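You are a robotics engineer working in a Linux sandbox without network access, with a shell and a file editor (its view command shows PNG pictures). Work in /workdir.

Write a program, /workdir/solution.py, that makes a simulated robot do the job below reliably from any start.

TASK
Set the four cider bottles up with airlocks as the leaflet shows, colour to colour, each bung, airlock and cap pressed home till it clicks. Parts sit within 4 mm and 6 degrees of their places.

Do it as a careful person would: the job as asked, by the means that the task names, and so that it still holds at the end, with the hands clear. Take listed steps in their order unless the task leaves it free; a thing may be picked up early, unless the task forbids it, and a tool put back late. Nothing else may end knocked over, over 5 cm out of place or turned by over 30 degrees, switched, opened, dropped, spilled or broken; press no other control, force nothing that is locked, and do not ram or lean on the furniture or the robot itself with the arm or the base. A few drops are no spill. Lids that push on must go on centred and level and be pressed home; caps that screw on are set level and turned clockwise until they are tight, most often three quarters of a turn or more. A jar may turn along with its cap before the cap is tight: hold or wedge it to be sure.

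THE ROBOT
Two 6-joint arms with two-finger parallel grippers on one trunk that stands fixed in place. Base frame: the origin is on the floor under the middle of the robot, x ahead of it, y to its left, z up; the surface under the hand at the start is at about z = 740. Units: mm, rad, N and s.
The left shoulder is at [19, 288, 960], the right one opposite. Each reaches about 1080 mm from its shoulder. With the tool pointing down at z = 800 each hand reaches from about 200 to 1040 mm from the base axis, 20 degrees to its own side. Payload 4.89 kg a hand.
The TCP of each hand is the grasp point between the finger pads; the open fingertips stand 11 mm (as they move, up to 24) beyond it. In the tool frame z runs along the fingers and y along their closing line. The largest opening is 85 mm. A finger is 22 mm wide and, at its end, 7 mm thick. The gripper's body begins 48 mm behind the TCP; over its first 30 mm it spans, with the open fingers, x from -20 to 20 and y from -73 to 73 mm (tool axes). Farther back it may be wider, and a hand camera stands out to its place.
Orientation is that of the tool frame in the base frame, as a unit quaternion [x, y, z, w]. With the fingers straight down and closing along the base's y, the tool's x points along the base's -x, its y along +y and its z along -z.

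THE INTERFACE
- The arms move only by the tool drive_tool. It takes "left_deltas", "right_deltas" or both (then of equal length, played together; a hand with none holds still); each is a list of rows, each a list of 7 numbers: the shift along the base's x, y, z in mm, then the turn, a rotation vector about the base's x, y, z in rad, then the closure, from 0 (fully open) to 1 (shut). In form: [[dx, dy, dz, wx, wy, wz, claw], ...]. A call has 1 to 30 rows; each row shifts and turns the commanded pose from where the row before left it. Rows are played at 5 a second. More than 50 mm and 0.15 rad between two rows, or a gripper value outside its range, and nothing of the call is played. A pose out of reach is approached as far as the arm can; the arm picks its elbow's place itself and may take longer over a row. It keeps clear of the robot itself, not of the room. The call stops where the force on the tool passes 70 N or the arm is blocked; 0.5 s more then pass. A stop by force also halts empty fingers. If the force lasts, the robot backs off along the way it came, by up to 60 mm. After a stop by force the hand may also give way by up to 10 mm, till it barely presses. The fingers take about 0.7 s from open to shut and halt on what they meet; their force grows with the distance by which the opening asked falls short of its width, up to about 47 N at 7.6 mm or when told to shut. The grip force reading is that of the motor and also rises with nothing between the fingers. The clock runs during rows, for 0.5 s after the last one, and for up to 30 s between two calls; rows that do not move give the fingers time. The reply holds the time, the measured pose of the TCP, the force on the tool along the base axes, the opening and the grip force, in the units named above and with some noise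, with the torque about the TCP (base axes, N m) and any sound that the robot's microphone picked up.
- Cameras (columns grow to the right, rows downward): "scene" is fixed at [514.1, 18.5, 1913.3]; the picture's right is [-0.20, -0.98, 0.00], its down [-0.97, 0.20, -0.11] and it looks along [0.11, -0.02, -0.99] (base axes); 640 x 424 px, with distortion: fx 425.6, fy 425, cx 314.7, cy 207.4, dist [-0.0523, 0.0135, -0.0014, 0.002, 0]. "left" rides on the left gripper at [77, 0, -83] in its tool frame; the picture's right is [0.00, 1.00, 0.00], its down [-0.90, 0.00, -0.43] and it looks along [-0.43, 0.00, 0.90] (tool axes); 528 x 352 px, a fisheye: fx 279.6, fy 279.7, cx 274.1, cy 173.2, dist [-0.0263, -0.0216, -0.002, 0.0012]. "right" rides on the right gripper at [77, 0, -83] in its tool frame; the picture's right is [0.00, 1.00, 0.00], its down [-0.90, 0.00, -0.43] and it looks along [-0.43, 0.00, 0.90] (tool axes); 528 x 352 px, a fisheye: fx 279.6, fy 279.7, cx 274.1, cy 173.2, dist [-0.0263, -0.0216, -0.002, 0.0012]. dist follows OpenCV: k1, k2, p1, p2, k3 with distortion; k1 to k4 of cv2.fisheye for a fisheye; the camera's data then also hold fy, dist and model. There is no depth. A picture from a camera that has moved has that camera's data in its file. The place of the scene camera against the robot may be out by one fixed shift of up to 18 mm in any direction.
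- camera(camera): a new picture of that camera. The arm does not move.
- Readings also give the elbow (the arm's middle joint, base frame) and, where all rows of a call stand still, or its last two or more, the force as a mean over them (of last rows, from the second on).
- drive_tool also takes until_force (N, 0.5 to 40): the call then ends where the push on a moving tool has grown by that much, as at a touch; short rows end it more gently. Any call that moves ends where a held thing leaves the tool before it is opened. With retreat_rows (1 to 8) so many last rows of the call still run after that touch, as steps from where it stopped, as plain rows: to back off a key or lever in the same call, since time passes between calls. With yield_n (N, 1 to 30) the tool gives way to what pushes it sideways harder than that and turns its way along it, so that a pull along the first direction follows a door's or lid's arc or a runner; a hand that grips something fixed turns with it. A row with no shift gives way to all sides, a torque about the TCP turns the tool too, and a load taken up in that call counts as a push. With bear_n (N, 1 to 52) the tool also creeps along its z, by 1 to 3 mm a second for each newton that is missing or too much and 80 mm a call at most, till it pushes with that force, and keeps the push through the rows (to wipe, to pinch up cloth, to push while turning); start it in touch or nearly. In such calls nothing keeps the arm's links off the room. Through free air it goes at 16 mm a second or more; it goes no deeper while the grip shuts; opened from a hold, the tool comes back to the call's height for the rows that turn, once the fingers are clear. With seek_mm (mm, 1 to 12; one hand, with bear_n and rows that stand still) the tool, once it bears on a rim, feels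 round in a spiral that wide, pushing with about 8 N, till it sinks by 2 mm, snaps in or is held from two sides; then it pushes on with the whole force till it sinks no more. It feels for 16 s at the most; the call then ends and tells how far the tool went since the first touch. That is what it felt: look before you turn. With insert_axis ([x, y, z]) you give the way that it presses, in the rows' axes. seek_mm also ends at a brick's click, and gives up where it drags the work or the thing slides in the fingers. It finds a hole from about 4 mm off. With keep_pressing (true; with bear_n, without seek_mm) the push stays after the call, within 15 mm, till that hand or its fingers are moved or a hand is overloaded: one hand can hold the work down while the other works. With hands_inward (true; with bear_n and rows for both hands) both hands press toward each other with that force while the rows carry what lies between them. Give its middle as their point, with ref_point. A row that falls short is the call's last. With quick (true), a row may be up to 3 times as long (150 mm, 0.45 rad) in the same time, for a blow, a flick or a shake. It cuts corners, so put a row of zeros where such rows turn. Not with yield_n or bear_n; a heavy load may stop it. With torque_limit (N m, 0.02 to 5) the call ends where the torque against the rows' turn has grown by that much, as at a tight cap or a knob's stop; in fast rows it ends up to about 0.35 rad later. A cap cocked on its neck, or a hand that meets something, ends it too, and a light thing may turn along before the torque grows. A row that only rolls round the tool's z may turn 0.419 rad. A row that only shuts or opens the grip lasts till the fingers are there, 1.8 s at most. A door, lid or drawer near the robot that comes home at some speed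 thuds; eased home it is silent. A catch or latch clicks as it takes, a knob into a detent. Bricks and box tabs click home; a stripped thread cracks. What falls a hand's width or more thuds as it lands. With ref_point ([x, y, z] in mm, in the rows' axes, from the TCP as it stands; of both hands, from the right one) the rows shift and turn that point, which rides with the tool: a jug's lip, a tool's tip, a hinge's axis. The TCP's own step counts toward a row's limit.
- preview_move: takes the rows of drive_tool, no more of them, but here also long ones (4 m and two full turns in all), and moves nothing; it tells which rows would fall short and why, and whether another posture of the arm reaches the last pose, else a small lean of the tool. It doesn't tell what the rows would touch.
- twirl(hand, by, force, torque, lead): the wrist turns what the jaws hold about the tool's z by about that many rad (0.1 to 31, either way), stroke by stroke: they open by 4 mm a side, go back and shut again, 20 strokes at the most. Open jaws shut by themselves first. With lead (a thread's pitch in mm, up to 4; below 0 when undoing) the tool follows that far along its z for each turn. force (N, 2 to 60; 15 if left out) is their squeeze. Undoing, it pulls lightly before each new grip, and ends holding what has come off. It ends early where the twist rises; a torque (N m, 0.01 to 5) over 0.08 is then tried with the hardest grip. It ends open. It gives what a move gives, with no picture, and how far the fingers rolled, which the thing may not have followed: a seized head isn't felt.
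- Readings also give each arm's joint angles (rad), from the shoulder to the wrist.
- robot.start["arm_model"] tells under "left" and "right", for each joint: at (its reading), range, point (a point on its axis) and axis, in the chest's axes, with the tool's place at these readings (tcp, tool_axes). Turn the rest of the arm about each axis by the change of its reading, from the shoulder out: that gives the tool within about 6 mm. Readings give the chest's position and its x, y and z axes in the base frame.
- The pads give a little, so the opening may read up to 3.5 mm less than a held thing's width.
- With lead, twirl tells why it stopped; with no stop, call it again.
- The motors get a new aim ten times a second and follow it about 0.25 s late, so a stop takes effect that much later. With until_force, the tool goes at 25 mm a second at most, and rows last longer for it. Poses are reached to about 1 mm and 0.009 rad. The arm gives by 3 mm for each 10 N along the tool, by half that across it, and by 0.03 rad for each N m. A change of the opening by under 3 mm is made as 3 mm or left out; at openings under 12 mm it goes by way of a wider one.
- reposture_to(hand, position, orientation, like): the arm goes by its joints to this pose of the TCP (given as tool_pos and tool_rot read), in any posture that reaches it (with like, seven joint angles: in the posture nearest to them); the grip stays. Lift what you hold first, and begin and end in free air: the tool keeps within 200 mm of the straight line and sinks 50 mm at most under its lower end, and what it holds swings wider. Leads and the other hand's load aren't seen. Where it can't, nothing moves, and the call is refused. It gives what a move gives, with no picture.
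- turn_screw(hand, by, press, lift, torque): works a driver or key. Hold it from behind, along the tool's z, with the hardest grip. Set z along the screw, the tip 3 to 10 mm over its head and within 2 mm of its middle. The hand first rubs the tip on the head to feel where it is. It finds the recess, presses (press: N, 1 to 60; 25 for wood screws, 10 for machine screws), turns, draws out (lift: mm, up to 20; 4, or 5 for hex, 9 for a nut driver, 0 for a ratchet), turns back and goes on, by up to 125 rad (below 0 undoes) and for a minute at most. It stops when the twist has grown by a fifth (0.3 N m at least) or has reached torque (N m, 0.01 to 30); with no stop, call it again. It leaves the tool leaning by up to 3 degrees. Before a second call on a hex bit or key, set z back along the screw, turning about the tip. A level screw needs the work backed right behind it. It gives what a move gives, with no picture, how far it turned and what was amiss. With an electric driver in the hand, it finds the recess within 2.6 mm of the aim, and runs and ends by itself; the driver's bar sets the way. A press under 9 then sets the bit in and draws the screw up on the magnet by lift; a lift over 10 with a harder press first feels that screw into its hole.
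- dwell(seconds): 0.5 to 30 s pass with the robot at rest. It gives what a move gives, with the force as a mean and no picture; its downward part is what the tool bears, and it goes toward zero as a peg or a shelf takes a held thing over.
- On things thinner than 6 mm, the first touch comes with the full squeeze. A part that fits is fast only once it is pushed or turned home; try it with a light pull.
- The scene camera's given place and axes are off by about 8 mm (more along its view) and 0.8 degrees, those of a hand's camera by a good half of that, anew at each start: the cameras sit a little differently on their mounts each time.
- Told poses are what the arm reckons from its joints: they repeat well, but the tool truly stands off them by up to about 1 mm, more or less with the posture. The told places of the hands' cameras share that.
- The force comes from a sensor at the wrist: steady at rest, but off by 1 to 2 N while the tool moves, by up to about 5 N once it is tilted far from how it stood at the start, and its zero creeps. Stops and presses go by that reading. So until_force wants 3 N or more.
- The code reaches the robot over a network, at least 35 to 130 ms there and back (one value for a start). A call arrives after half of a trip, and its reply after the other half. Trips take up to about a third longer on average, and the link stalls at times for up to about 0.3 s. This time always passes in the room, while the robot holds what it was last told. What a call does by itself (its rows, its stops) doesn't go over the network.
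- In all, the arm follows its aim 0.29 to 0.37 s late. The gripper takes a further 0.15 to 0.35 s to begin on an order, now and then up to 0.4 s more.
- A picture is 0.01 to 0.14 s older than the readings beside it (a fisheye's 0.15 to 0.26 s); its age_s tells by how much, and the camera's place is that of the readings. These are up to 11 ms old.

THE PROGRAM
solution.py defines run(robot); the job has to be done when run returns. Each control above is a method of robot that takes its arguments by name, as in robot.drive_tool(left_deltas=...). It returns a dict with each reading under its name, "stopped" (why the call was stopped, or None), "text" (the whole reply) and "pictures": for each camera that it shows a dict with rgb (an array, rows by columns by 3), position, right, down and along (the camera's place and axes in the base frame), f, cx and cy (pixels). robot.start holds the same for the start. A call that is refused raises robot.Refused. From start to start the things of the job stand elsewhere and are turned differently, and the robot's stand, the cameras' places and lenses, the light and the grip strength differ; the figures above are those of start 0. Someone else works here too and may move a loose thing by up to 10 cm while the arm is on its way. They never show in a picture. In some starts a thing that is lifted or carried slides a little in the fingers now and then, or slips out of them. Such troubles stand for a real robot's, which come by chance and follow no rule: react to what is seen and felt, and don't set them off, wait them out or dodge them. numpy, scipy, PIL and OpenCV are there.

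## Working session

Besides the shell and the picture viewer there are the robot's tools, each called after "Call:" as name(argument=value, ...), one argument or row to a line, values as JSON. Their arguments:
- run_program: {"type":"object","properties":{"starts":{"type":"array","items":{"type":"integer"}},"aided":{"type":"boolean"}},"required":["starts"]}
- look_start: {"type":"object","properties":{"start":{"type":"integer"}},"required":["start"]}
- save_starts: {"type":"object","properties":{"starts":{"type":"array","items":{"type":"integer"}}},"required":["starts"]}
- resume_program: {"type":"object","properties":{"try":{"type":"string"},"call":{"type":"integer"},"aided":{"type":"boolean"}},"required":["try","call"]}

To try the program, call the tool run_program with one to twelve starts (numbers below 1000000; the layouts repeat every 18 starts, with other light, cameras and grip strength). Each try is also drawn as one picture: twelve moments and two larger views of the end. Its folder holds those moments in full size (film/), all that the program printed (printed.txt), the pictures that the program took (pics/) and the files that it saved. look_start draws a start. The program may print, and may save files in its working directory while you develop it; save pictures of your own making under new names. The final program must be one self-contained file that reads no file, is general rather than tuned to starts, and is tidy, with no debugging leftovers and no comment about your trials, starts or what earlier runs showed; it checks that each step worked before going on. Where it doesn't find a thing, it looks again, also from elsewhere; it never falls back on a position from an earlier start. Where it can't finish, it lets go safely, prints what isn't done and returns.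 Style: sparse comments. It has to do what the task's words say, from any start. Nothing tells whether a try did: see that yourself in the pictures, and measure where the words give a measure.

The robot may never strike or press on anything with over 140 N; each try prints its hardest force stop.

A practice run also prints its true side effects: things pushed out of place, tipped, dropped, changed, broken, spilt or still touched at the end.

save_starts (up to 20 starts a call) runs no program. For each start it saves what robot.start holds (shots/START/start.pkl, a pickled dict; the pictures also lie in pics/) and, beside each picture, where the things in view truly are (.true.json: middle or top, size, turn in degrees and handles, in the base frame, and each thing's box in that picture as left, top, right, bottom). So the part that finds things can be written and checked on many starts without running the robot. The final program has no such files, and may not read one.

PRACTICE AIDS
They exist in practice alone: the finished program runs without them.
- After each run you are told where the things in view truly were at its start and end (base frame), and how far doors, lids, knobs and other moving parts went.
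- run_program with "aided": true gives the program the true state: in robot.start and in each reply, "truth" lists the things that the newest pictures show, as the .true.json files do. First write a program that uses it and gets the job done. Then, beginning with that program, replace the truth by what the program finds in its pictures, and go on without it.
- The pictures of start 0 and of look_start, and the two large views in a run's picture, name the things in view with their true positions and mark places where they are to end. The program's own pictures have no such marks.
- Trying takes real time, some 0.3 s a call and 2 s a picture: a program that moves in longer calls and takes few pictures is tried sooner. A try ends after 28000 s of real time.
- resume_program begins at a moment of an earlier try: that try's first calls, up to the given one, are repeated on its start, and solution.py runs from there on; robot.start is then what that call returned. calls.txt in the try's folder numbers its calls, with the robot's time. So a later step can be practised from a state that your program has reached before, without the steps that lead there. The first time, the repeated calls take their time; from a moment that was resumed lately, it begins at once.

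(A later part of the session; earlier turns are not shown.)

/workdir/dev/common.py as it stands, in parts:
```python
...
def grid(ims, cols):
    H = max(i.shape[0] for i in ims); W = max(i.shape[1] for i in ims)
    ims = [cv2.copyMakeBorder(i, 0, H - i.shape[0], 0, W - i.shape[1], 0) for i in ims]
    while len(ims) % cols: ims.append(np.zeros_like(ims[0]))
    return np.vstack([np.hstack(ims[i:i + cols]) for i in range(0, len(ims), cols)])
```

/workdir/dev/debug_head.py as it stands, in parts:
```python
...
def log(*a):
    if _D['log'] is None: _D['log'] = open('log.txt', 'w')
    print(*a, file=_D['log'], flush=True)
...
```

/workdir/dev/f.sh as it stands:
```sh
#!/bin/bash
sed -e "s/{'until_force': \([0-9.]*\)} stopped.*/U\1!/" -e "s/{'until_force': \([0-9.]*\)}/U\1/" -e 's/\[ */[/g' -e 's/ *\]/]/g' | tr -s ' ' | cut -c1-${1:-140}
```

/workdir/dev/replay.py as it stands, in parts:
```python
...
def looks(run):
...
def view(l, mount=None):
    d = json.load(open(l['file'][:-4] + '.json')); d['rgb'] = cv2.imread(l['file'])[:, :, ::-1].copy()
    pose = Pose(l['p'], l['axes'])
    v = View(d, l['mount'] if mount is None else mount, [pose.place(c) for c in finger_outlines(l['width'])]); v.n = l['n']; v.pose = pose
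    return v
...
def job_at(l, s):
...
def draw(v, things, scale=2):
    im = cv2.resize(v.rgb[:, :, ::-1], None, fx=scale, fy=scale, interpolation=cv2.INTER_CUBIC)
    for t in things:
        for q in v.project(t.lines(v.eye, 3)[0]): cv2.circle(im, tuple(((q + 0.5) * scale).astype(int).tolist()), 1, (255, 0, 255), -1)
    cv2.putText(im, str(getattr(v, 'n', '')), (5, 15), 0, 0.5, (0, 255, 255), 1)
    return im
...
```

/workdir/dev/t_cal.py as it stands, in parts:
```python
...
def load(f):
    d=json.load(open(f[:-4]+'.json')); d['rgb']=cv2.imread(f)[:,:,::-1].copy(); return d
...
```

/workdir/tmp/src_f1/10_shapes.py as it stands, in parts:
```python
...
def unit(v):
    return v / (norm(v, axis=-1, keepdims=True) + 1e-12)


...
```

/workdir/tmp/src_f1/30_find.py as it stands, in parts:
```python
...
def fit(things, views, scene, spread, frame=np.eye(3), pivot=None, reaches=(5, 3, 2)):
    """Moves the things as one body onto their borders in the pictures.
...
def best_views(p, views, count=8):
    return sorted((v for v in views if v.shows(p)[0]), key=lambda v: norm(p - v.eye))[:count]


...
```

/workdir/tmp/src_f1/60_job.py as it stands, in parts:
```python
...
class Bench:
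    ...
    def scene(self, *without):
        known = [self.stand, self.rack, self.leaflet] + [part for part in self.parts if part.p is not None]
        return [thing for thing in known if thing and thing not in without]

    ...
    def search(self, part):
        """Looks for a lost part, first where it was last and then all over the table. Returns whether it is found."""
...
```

```bash
cd /workdir/dev && cat > t_c.py <<'EOF'
from replay import *
sol.log=lambda *a:None
for run in sys.argv[1:]:
    LL=list(looks(run).values()); L=LL[:20]; j=job_at(LL[20],int(run.split('start')[1])); o=run[9:]
    for a,h in zip(j.arms,(L[:10],L[10:])):
        vs=[view(l,a.mount) for l in h]; d=[]
        for p in j.parts:
            bv=[v for v in best_views(p.p,vs) if norm(v.eye-p.p)<480]
            if len(bv)>=5 and p.kind in('bung','cap','airlock','bottle'):
                t=replace(p); sh=fit([t],bv,j.scene(p),(9,9,9,1e-4,1e-4,1e-4),reaches=(4,3,2))[0]
                if sh>0.5: d.append(t.p-p.p)
        o+=' | %s n%d dz %.1f sd %.1f'%(a.mount[:3].round(1),len(d),np.median(d,0)[2],np.std(d,0)[2])
    print(o,flush=True)
EOF
python t_c.py $(ls ../runs | grep "01[459]_"); cd ..; grep -h "^seat .* bung" runs/01[459]_start*/log.txt | wc -l; for d in runs/01[459]_start*; do echo -n "${d#*start}: "; awk '/^PLAN.* airlock/{a=substr($0,index($0,"]")+2,1); f=1} /^seat/&&f==1{s=$0; sub(/.*moved \[ */,"",s); split(s,m," "); f=2} /^SEATED.* airlock/{s=$0; sub(/.*rel \[ */,"",s); split(s,r," "); printf "%s(%.1f %.1f|%.1f %.1f) ", a, m[1],m[2],r[1],r[2]; f=0}' $d/log.txt; echo; done
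```

```text
36 | [ 1.  -1.   5.4] n8 dz 0.8 sd 0.3 | [-1.5  2.3 -0.9] n7 dz -0.7 sd 0.2
43 | [  6.2   0.8 -15.9] n4 dz 0.0 sd 0.4 | [-2.6  1.9 -0.1] n7 dz -0.5 sd 0.3
44 | [ 0.2 -0.6  1.8] n7 dz 0.4 sd 0.3 | [ 1.4  0.9 -3.3] n7 dz -1.3 sd 0.4
45 | [-6.5  2.2 -1.7] n5 dz 0.3 sd 0.5 | [0.8 5.4 4.4] n6 dz -0.9 sd 0.5
46 | [ 6.6  4.7 -0.1] n9 dz 0.3 sd 0.3 | [ 1.8 -2.5  1.4] n5 dz -1.5 sd 0.5
47 | [2.6 0.  7.7] n7 dz 0.2 sd 0.4 | [ 3.2 -1.8 -0. ] n6 dz -0.7 sd 0.4
39 | [ 3.2 -2.9  2.1] n7 dz -1.4 sd 0.3 | [-1.6  0.6 -7.2] n6 dz -0.0 sd 0.3
49 | [-3.  -0.6  3.3] n4 dz 0.7 sd 0.3 | [-0.9 -2.6 -6. ] n7 dz -0.9 sd 0.3
50 | [6.2 4.3 4.3] n8 dz 0.4 sd 0.6 | [ 3.9 -0.5  0.5] n6 dz -0.6 sd 0.3
51 | [  1.7  -4.7 -10.4] n6 dz -0.3 sd 0.5 | [ 0.8 -2.9 -5.7] n6 dz -0.8 sd 0.4
52 | [-2.5  2.6 -3.6] n4 dz -0.0 sd 0.3 | [-0.3 -0.4  7.7] n6 dz -0.7 sd 0.3
53 | [  3.4   3.1 -10.5] n7 dz -0.2 sd 0.6 | [ 1.7  3.9 -3. ] n7 dz -0.8 sd 0.5
15648 | [-0.6  5.1 -3.5] n5 dz -0.4 sd 0.2 | [-4.   1.1  4.5] n7 dz -0.9 sd 0.4
188457 | [ 2.6 -2.4 -8.2] n6 dz 0.5 sd 0.7 | [-2.5  6.8 -2.4] n6 dz -0.3 sd 0.5
214957 | [ 0.7  2.8 -1. ] n7 dz -0.2 sd 0.7 | [-6.   1.7 -0.5] n5 dz -1.1 sd 0.3
329885 | [-1.9 -3.   0.1] n8 dz -0.1 sd 1.0 | [ 4.5 -0.2 -4.8] n7 dz 0.2 sd 0.2
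459578 | [-3.   0.9  0.4] n6 dz 1.1 sd 0.5 | [-0.2  2.6 -4.5] n6 dz -0.8 sd 0.4
898984 | [ 3.1  3.1 -7.3] n9 dz 0.1 sd 0.4 | [0.9 0.3 5.9] n5 dz -0.5 sd 0.1
235
36: r(0.3 0.3|-0.3 0.3) r(0.2 1.0|0.5 -0.2) r(0.0 0.0|0.2 0.2) r(0.4 0.5|0.2 0.0) 
43: r(0.7 0.6|0.5 -0.1) l(-0.2 -0.1|1.0 -0.1) r(1.0 0.8|-0.4 -0.0) r(0.2 0.3|0.4 -0.2) 
44: r(-0.1 -0.6|0.5 0.2) r(0.5 -0.2|0.3 0.9) r(0.1 0.3|0.5 0.4) r(0.5 -0.1|0.4 0.5) 
45: l(0.4 -0.0|0.1 -0.1) r(-0.3 -0.4|0.5 0.7) r(-1.6 -0.9|0.9 0.5) r(-0.9 -0.0|0.3 0.2) 
46: r(-0.4 0.1|0.5 0.5) r(-0.7 -0.3|1.1 0.1) r(-0.0 0.0|1.0 0.5) r(0.2 -0.2|0.9 0.1) 
47: r(0.3 -0.0|0.6 0.3) l(-0.4 -0.2|1.0 0.1) r(-1.4 0.0|1.9 0.5) r(-0.4 0.1|-0.0 0.2) 
39: r(0.4 0.2|0.4 0.2) r(-0.5 0.7|0.3 0.4) r(0.3 0.6|-0.1 0.1) r(-0.1 0.4|0.5 0.5) 
49: r(-0.2 0.1|0.2 0.5) r(0.5 0.2|0.2 0.3) r(0.5 0.4|0.1 0.4) r(-0.0 0.6|-0.0 0.1) 
50: r(1.9 0.1|-0.3 -0.1) l(-0.1 0.0|0.4 0.1) r(1.0 -0.3|1.1 0.2) r(1.5 -0.8|0.9 0.5) 
51: r(0.5 -0.5|0.4 0.1) r(0.2 -0.3|1.6 0.8) r(0.4 -0.5|0.1 0.1) r(0.6 0.1|-0.2 0.3) 
52: r(-0.4 -0.2|0.3 -0.0) r(0.2 0.4|-0.0 0.2) r(0.5 0.4|0.1 0.3) r(0.7 0.5|0.4 0.1) 
53: r(0.6 -1.0|1.3 0.7) r(-0.1 -0.8|0.6 0.7) l(-0.1 0.3|0.3 0.1) r(-0.5 -0.4|0.7 0.1) 
15648: r(-2.4 -0.8|2.4 2.0) r(-2.6 -1.4|3.2 1.1) r(-2.5 -0.7|2.8 1.7) r(-2.1 -0.8|3.4 1.6) 
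188457: r(1.9 -0.1|-0.2 -0.1) r(1.7 0.5|-0.8 -0.3) r(1.8 0.3|0.0 -0.2) r(1.7 0.3|-0.5 -0.2) 
214957: r(0.0 0.0|0.2 -0.6) r(1.5 0.1|0.6 0.3) l(-0.2 0.3|1.1 -0.6) r(1.7 0.4|0.1 0.0) 
329885: r(2.9 1.8|-0.9 -0.3) r(3.7 1.7|-0.6 -0.0) l(-0.9 -0.1|1.8 0.6) r(2.1 0.8|-0.0 -0.2) 
459578: r(-0.4 0.3|0.6 0.4) r(-0.9 -0.4|0.7 0.9) r(-0.8 0.1|0.4 0.5) r(-1.0 0.3|-0.1 0.0) 
898984: r(-0.0 0.4|0.4 0.3) r(-0.3 1.0|-0.1 0.1) r(0.1 1.4|0.4 0.6) r(-0.2 0.3|0.4 0.1) 
```

```bash
cd /workdir/dev && cat > ev.py <<'EOF'
from replay import *
import re
sol.log=lambda *a:None
def events(kinds, pat='01[459]'):
    for d in sorted(glob.glob(f'/workdir/runs/{pat}_start*')):
        run=os.path.basename(d); s=int(run.split('start')[1]); L=looks(run)
        for l in open(d+'/log.txt'):
            w=l.split()
            if ' look ' in l: prev,n=locals().get('n'),int(w[0][1:])
            if l.startswith('PLAN'): ns=[]
            if l.startswith('seat '): place=np.array(re.search(r'\[(.*?)\]',l).group(1).split(),float); ns.append(n)
            if l.startswith('TOUCH'): rel=np.array(re.search(r'rel \[(.*?)\]',l).group(1).split(),float)
            if l.startswith('SEATED') and w[2] in kinds:
                yield s,w[1],w[2],[L[k] for k in ns[:2]],(place+rel)[:2]
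EOF
cat > t_c.py <<'EOF'
from ev import *
ims=[]
for s,c,k,ls,truth in events(['airlock'],'019'):
    if s in (15648,329885) and c=='green':
        l=ls[1]; j=job_at(l,s); v=view(l); st=j.stacks[c]; held=j.parts[[h for h in l['state']['held'] if h is not None][0]]
        ims.append(draw(v,st+[held],3)[:900,620:1000])
        for p in st: p.p=np.append(truth,p.p[2])
        ims.append(draw(v,st,3)[:900,620:1000])
cv2.imwrite('/workdir/tmp/a.png',grid(ims,4))
EOF
python t_c.py
```

```text
(no output)
```

View /workdir/tmp/a.png

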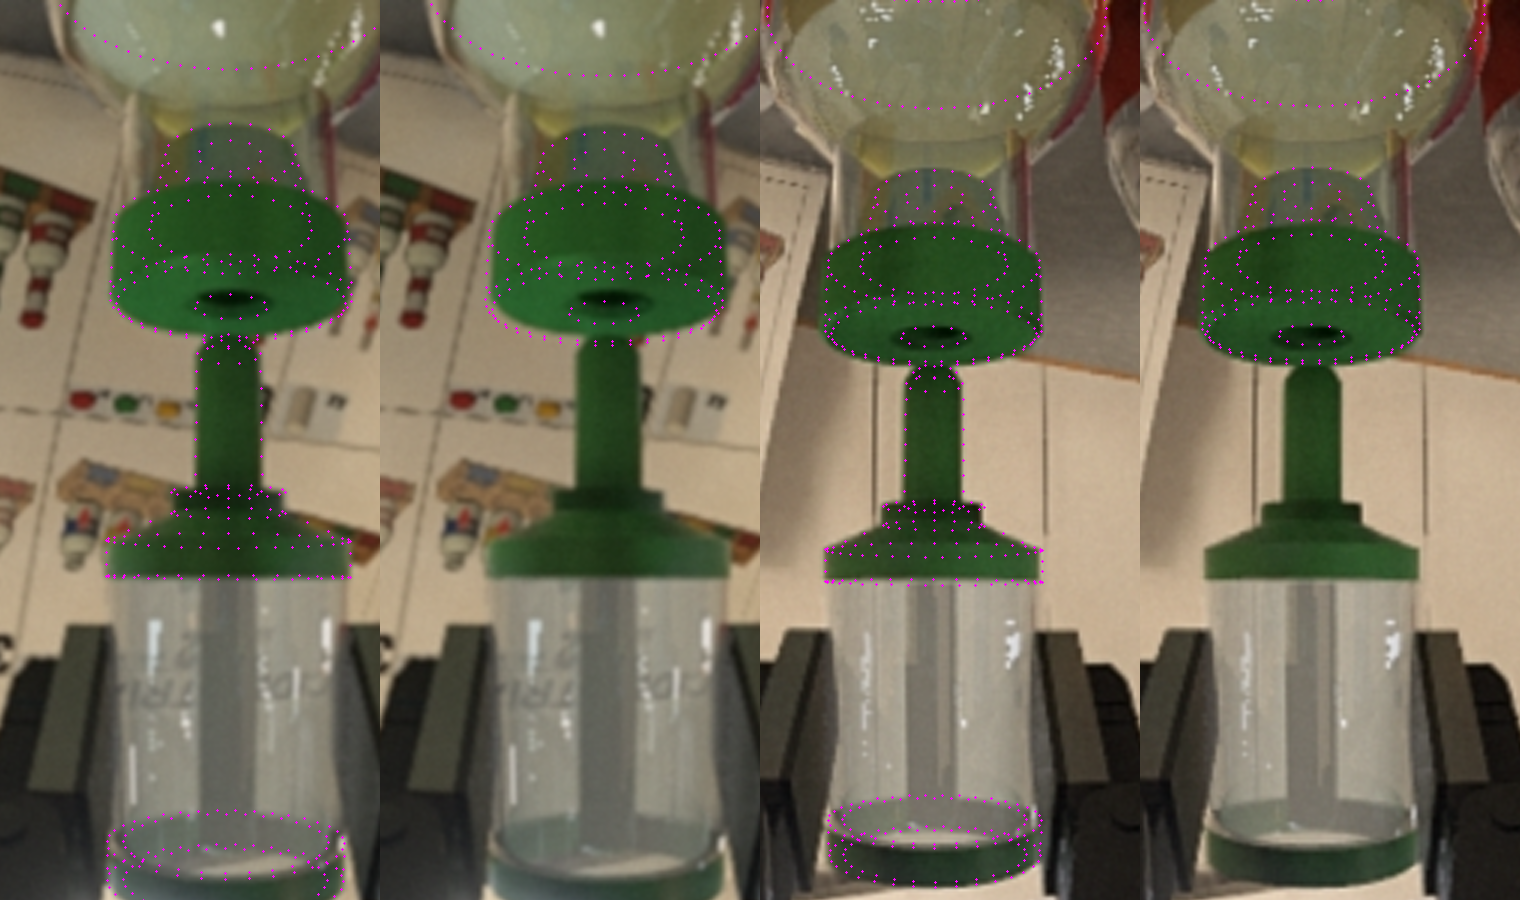

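```bash
cd /workdir/dev && cat > t_c.py <<'EOF'
from ev import *
from collections import defaultdict
res=defaultdict(list); meta=defaultdict(list)
for s,c,k,ls,truth in events(sys.argv[1:]):
    j=job_at(ls[0],s); j2=job_at(ls[1],s); vs=[view(l) for l in ls]; st=[p for p in j.stacks[c] if p.kind!='float']
    scenes=[j.scene(*st), j2.scene(*[p for p in j2.stacks[c] if p.kind!='float'])]
    d=unit((st[0].p-vs[1].eye)[:2]); pitch=round(np.degrees(np.arcsin(-ls[1]['axes'][2,0])))
    def rec(name,p): e=p[:2]-truth; res[k,name].append((e@d,e@[-d[1],d[0]]))
    meta[k].append((s,c[0],pitch)); rec('prior',st[0].p)
    for name,sp,top in (('z0',(2,2,0.01),0),('z2',(2,2,2),0),('z2top',(2,2,2),-1),('z2nobot',(2,2,2),min(1,len(st)-1))):
        t=[replace(p) for p in st]
        for v,sc in zip(vs,scenes):
            for a,b in zip(t,st): a.p=np.append(t[-1].p[:2],b.p[2])
            fit(t[top:],[v],sc+t,sp+(1e-4,)*3,reaches=(6,3,2))
            if v is vs[0]: p1=t[-1].p.copy()
        rec(name,t[-1].p)
        if top==0: rec(name+'first',p1); rec(name+'mean',(p1+t[-1].p)/2)
for (k,name),r in res.items():
    r=np.array(r); n=norm(r,axis=1); w=np.argsort(-n)[:3]
    print(k,name.ljust(8),'mean',r.mean(0),'sd',r.std(0),'p90 %.1f'%np.percentile(n,90),[(*meta[k][i],round(float(n[i]),1)) for i in w])
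pickle.dump((dict(res),dict(meta)),open(f'/workdir/tmp/res_{sys.argv[1]}.pkl','wb'))
EOF
export OMP_NUM_THREADS=1; python t_c.py airlock > ../tmp/o1 & python t_c.py cap bung > ../tmp/o2; wait; cat ../tmp/o1 ../tmp/o2
```

```text
airlock prior    mean [-0.29 -0.08] sd [0.8  0.59] p90 1.8 [(329885, 'g', 59, 3.1), (50, 'r', 59, 2.5), (329885, 'r', 60, 2.5)]
airlock z0       mean [ 0.13 -0.01] sd [0.68 0.25] p90 0.9 [(15648, 'b', 62, 2.3), (329885, 'r', 60, 2.0), (15648, 'g', 59, 2.0)]
airlock z0first  mean [ 0.02 -0.04] sd [0.7  0.34] p90 1.1 [(15648, 'g', 59, 2.4), (15648, 'b', 62, 2.3), (15648, 'y', 60, 2.1)]
airlock z0mean   mean [ 0.08 -0.02] sd [0.67 0.27] p90 1.0 [(15648, 'b', 62, 2.3), (15648, 'g', 59, 2.2), (15648, 'y', 60, 1.9)]
airlock z2       mean [ 0.09 -0.  ] sd [0.54 0.25] p90 1.0 [(329885, 'y', 60, 1.7), (188457, 'g', 45, 1.6), (47, 'y', 59, 1.4)]
airlock z2first  mean [ 0.08 -0.04] sd [0.53 0.33] p90 1.0 [(188457, 'g', 45, 1.7), (329885, 'g', 59, 1.4), (329885, 'y', 60, 1.3)]
airlock z2mean   mean [ 0.08 -0.02] sd [0.51 0.27] p90 1.0 [(188457, 'g', 45, 1.6), (329885, 'y', 60, 1.5), (53, 'y', 60, 1.2)]
airlock z2top    mean [0.09 0.  ] sd [0.58 0.25] p90 1.0 [(329885, 'y', 60, 1.7), (188457, 'g', 45, 1.6), (47, 'y', 59, 1.4)]
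airlock z2nobot  mean [0.09 0.  ] sd [0.58 0.25] p90 1.0 [(329885, 'y', 60, 1.7), (188457, 'g', 45, 1.6), (47, 'y', 59, 1.4)]
bung prior    mean [-0.38 -0.03] sd [0.4  0.39] p90 1.0 [(459578, 'b', 0, 1.5), (45, 'b', 0, 1.3), (329885, 'b', 0, 1.2)]
bung z0       mean [-0.3  -0.07] sd [0.28 0.29] p90 0.8 [(459578, 'b', 0, 1.1), (459578, 'y', 0, 1.0), (46, 'r', 15, 0.9)]
bung z0first  mean [-0.36 -0.09] sd [0.44 0.56] p90 1.2 [(47, 'y', 0, 2.3), (50, 'r', 0, 1.5), (188457, 'r', 0, 1.4)]
bung z0mean   mean [-0.33 -0.08] sd [0.32 0.39] p90 0.9 [(47, 'y', 0, 1.4), (459578, 'y', 0, 1.1), (52, 'r', 0, 1.1)]
bung z2       mean [-0.25 -0.06] sd [0.41 0.29] p90 0.9 [(214957, 'g', 30, 1.4), (459578, 'y', 0, 1.1), (459578, 'b', 0, 1.1)]
bung z2first  mean [-0.34 -0.1 ] sd [0.45 0.58] p90 1.2 [(47, 'y', 0, 2.7), (50, 'r', 0, 1.4), (459578, 'r', 0, 1.4)]
bung z2mean   mean [-0.29 -0.08] sd [0.38 0.38] p90 1.0 [(47, 'y', 0, 1.6), (459578, 'y', 0, 1.2), (52, 'r', 0, 1.1)]
bung z2top    mean [-0.25 -0.06] sd [0.41 0.29] p90 0.9 [(214957, 'g', 30, 1.4), (459578, 'y', 0, 1.1), (459578, 'b', 0, 1.1)]
bung z2nobot  mean [-0.25 -0.06] sd [0.41 0.29] p90 0.9 [(214957, 'g', 30, 1.4), (459578, 'y', 0, 1.1), (459578, 'b', 0, 1.1)]
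bung z2nobotfirst mean [-0.34 -0.1 ] sd [0.45 0.58] p90 1.2 [(47, 'y', 0, 2.7), (50, 'r', 0, 1.4), (459578, 'r', 0, 1.4)]
bung z2nobotmean mean [-0.29 -0.08] sd [0.38 0.38] p90 1.0 [(47, 'y', 0, 1.6), (459578, 'y', 0, 1.2), (52, 'r', 0, 1.1)]
cap prior    mean [-0.2  -0.02] sd [0.53 0.41] p90 1.0 [(329885, 'g', 0, 2.1), (459578, 'b', 16, 1.8), (188457, 'y', 0, 1.3)]
cap z0       mean [-0.03 -0.01] sd [0.29 0.26] p90 0.6 [(50, 'g', 0, 0.7), (36, 'b', 1, 0.7), (39, 'g', 0, 0.7)]
cap z0first  mean [-0.07 -0.11] sd [0.43 0.34] p90 0.8 [(898984, 'g', 14, 1.3), (52, 'y', 1, 1.2), (898984, 'y', 17, 1.2)]
cap z0mean   mean [-0.05 -0.06] sd [0.33 0.29] p90 0.6 [(898984, 'g', 14, 0.9), (52, 'y', 1, 0.9), (898984, 'y', 17, 0.9)]
cap z2       mean [-0.4  -0.01] sd [0.5  0.25] p90 1.0 [(459578, 'r', 1, 1.3), (39, 'b', 2, 1.3), (44, 'b', 1, 1.2)]
cap z2first  mean [-0.12 -0.11] sd [0.54 0.34] p90 0.9 [(329885, 'y', 0, 1.2), (898984, 'g', 14, 1.1), (52, 'b', 1, 1.1)]
cap z2mean   mean [-0.26 -0.06] sd [0.48 0.28] p90 0.9 [(39, 'b', 2, 1.1), (329885, 'y', 0, 1.1), (898984, 'g', 14, 1.0)]
cap z2top    mean [-0.36  0.01] sd [0.57 0.42] p90 1.2 [(329885, 'r', -15, 3.2), (36, 'g', 15, 1.5), (39, 'g', 0, 1.5)]
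cap z2nobot  mean [-0.57 -0.01] sd [0.48 0.25] p90 1.1 [(36, 'y', 0, 1.4), (459578, 'r', 1, 1.3), (50, 'g', 0, 1.3)]
```

```bash
cd /workdir/dev && python - <<'EOF'
import pickle,numpy as np
np.set_printoptions(suppress=True,precision=2)
for f,ks in (('airlock',['airlock']),('cap',['cap','bung'])):
    res,meta=pickle.load(open(f'/workdir/tmp/res_{f}.pkl','rb'))
    for k in ks:
        P=np.round(np.array([m[2] for m in meta[k]])/15)*15; R={n:np.array(res[k,n])[:,0] for n in ('prior','z0','z2')}
        R['avg']=(R['z0']+R['z2'])/2; R['avg3']=(R['z0']+R['z2']+R['prior'])/3; R['z0p']=(R['z0']+R['prior'])/2; R['z2p']=(2*R['z2']+R['prior'])/3
        for p in np.unique(P): print(k,p,(P==p).sum(),' '.join('%s %.2f/%.1f'%(n,np.sqrt((r[P==p]**2).mean()),abs(r[P==p]).max()) for n,r in R.items()))
EOF
cd ..; awk '/PLAN red bung/{p=1} /PLAN green bung/{p=0} p' runs/019_start188457/log.txt | tail -n +12 | sed 's/stopped in row.*left the tool.*/LEFT/' | dev/f.sh 140 | head -36
```

```text
airlock -45.0 2 prior 0.54/0.7 z0 0.54/0.7 z2 0.54/0.7 avg 0.54/0.7 avg3 0.54/0.7 z0p 0.54/0.7 z2p 0.54/0.7
airlock 15.0 2 prior 0.36/0.4 z0 0.23/0.3 z2 0.20/0.3 avg 0.22/0.3 avg3 0.12/0.2 z0p 0.13/0.2 z2p 0.13/0.2
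airlock 30.0 18 prior 0.53/1.2 z0 0.40/0.8 z2 0.33/0.9 avg 0.26/0.6 avg3 0.28/0.6 z0p 0.29/0.5 z2p 0.37/0.8
airlock 45.0 28 prior 0.87/2.1 z0 0.40/0.9 z2 0.49/1.5 avg 0.29/0.6 avg3 0.41/1.0 z0p 0.43/1.1 z2p 0.56/1.6
airlock 60.0 22 prior 1.07/3.0 z0 1.09/2.3 z2 0.74/1.7 avg 0.59/1.0 avg3 0.40/0.8 z0p 0.54/1.5 z2p 0.63/1.5
cap -15.0 3 prior 0.66/1.0 z0 0.20/0.3 z2 0.32/0.5 avg 0.26/0.4 avg3 0.23/0.3 z0p 0.30/0.5 z2p 0.26/0.3
cap 0.0 35 prior 0.59/2.0 z0 0.28/0.7 z2 0.80/1.3 avg 0.49/0.9 avg3 0.47/1.1 z0p 0.38/1.2 z2p 0.67/1.3
cap 15.0 25 prior 0.57/1.8 z0 0.33/0.6 z2 0.45/0.8 avg 0.36/0.7 avg3 0.39/0.8 z0p 0.38/0.8 z2p 0.45/1.1
cap 30.0 5 prior 0.30/0.6 z0 0.24/0.4 z2 0.20/0.3 avg 0.18/0.3 avg3 0.16/0.2 z0p 0.20/0.3 z2p 0.17/0.2
bung -15.0 2 prior 0.42/0.5 z0 0.43/0.5 z2 0.44/0.5 avg 0.44/0.5 avg3 0.43/0.5 z0p 0.43/0.5 z2p 0.43/0.5
bung 0.0 49 prior 0.58/1.5 z0 0.41/1.0 z2 0.42/1.1 avg 0.42/1.1 avg3 0.44/1.1 z0p 0.46/1.1 z2p 0.44/1.1
bung 15.0 20 prior 0.49/1.1 z0 0.41/0.8 z2 0.53/1.0 avg 0.44/0.9 avg3 0.41/0.8 z0p 0.41/0.7 z2p 0.44/0.9
bung 30.0 1 prior 0.03/0.0 z0 0.01/0.0 z2 1.33/1.3 avg 0.66/0.7 avg3 0.45/0.5 z0p 0.01/0.0 z2p 0.90/0.9
bung 45.0 1 prior 0.55/0.6 z0 0.16/0.2 z2 0.70/0.7 avg 0.27/0.3 avg3 0.36/0.4 z0p 0.20/0.2 z2p 0.65/0.6
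sight red bung [616.16 177.69 753.] moved [-0.31 -0.02 0.] [-0. 0. 1.] share 0.82/125 overlap 0.92/4060
 .251 t395 l n1 [616.4 177.2 778.6] e [-0.1 -0.5 0.4] 0.001 F [0.1 -0.5 2.8] T [0.02 -0.01 0.01] w 23.7 
 .252 t397 l n5 [616.4 177.7 807.8] e [-0.1 0. -0.4] 0.001 F [0.5 0.4 -0.6] T [-0.05 0.08 -0.01] w 23.7 
 .253 t399 l n6 [721.4 181.1 981.5] e [-0.4 0.5 0.3] 0.000 F [0. 0.4 -0.6] T [-0.07 0. 0.] w 23.7 
 .254 t400 l n2 [722.5 181.1 981.4] e [0.7 0.5 0.2] 0.002 F [-0.4 0.5 -0.2] T [-0.07 -0.04 0.02] w 23.7 
 .255 t401 l n3 [756.1 175. 980.8] e [-0.3 -0.2 -0.4] 0.003 F [-0.4 -0.2 -0.2] T [0.02 -0.04 0.01] w 23.7 
 .256 look left
seat red bottle [755.73 174.77 817.] moved [-0.67 -0.39 -0.] share 0.70/27
 .257 t403 l n6 [756.2 175. 926.4] e [0.2 0.3 -0.2] 0.000 F [0. 1. -0.1] T [-0.13 0. 0.01] w 32.4 
 .258 look left
hold red bung moved(tool) [-4.71 0.44 -1.83] axis [-0. 0. 1.] [-0.49 0.09 0.87] share 0.72 first 0.33 w 32.4
seat red bottle [756.05 175.58 817.] moved [0.31 0.81 -0.] share 0.68/66
 .259 t406 l n9 [764. 173.9 920.1] e [0.6 0.1 0.1] 0.005 F [0.2 -0.2 0.] T [0.03 0.01 0.] w 33.9 
 .260 t408 l n13 [764. 173.8 910.3] e [0.5 -0. 13.4] 0.004 F [-0.6 0.2 1.6] T [-0.05 -0.15 0.03] w 33.9 U4!
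TOUCH red bung True rel [0.64 0.08 6.33]
 .261 t410 l n8 [764.1 173.8 910.3] e [0.1 0. 13.3] 0.000 F [-0.5 0.1 1.3] T [-0.04 -0.17 0.02] w 33.9 U7!
TOUCH red bung True rel [0.74 0.08 6.33]
 .262 t411 l n3 [763.4 173.8 910.5] e [0. 0. 5.4] 0.000 F [1.8 -0.5 11.1] T [0.06 0.02 0.] w 33.9 
 .263 t412 l n3 [763.6 173.7 910.2] e [0.6 0. 10.2] 0.002 F [3.2 -0.2 22.1] T [0.03 0.17 0.02] w 33.9 
 .264 t414 l n3 [764.1 173.5 908.1] e [1. -0.1 11.7] 0.003 F [4.2 0. 26.2] T [0.05 0.27 0.03] w 33.9 
SEATED red bung rel [0.7 -0.17 4.15] False
 .265 t415 l n2 [763.6 173.3 908.4] e [-0.5 -0.2 0.3] 0.003 F [1.1 -0.2 1.] T [0.03 0.01 0.] w 33.9 
 .266 t416 l n1 [763.5 173.3 908.3] e [-0.5 -0.2 0.1] 0.002 F [0.2 -0.3 0.3] T [0.05 0.03 -0.02] w 60.9 thud
 .267 t418 l n6 [781.5 170.1 942.7] e [-8.5 1.6 -13.7] 0.004 F [0.5 -0.2 0.5] T [0.03 0.03 -0.01] w 60.9 
TROUBLE the left arm fell short
 .268 t419 l n5 [781.3 170.2 944.5] e [-21.3 4.1 -37.7] 0.000 F [-0.1 -0.3 0.6] T [0.05 -0.05 -0.04] w 60.9 
 .269 t422 l n10 [699.9 202. 989.2] e [0.3 0. 0.2] 0.005 F [0.4 0.3 -0.6] T [-0.06 0.05 -0.04] w 60.9 
 .270 t423 l n2 [699.9 202. 988.7] e [0.3 0. -0.3] 0.003 F [0.6 0.3 -0.7] T [-0.07 0.07 -0.05] w 60.9 
 .271 t424 l n3 [734.8 201.8 988.6] e [0.2 0.2 -0.4] 0.003 F [0.7 0.2 -0.1] T [-0.07 0.1 -0.05] w 60.9 
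 .272 t426 l n1 [734.8 201.8 988.7] e [0.1 0.2 -0.3] 0.003 F [0.6 0. -0.1] T [-0.04 0.09 -0.03] w 85.2 
 .273 look left
 .274 t429 l n11 [734.4 149.7 989.6] e [-0.2 0.1 0.6] 0.007 F [0.2 0.5 -0.7] T [0.01 -0.01 0.01] w 85.2 
 .275 t430 l n2 [734.4 149.8 989.7] e [-0.2 0.2 0.7] 0.007 F [0.4 0.2 -0.8] T [0.02 0.01 0.02] w 85.2 
 .276 t431 l n2 [734.4 149.8 989.7] e [-0.2 0.2 0.7] 0.007 F [0.4 0.1 -0.8] T [0.04 0.01 0.03] w 85.2 
 .277 look left
on seat? red bung [0. 0. 0.] [array([0., 0., 0.]), array([0., 0., 7.]), array([0., 0., 14.])]
```

```bash
cd /workdir && wc -l src/*.py && ls runs | tail -20
```

```text
  207 src/10_shapes.py
   88 src/15_hand.py
  146 src/20_view.py
  310 src/30_find.py
  155 src/40_arm.py
  155 src/50_plan.py
  169 src/60_job.py
  328 src/70_work.py
 1558 total
016_start46
016_start49
016_start51
016_start52
017_start46
017_start49
017_start51
017_start52
018_start15648
018_start255848
018_start294309
018_start481660
018_start677218
018_start862709
019_start15648
019_start188457
019_start214957
019_start329885
019_start459578
019_start898984
```

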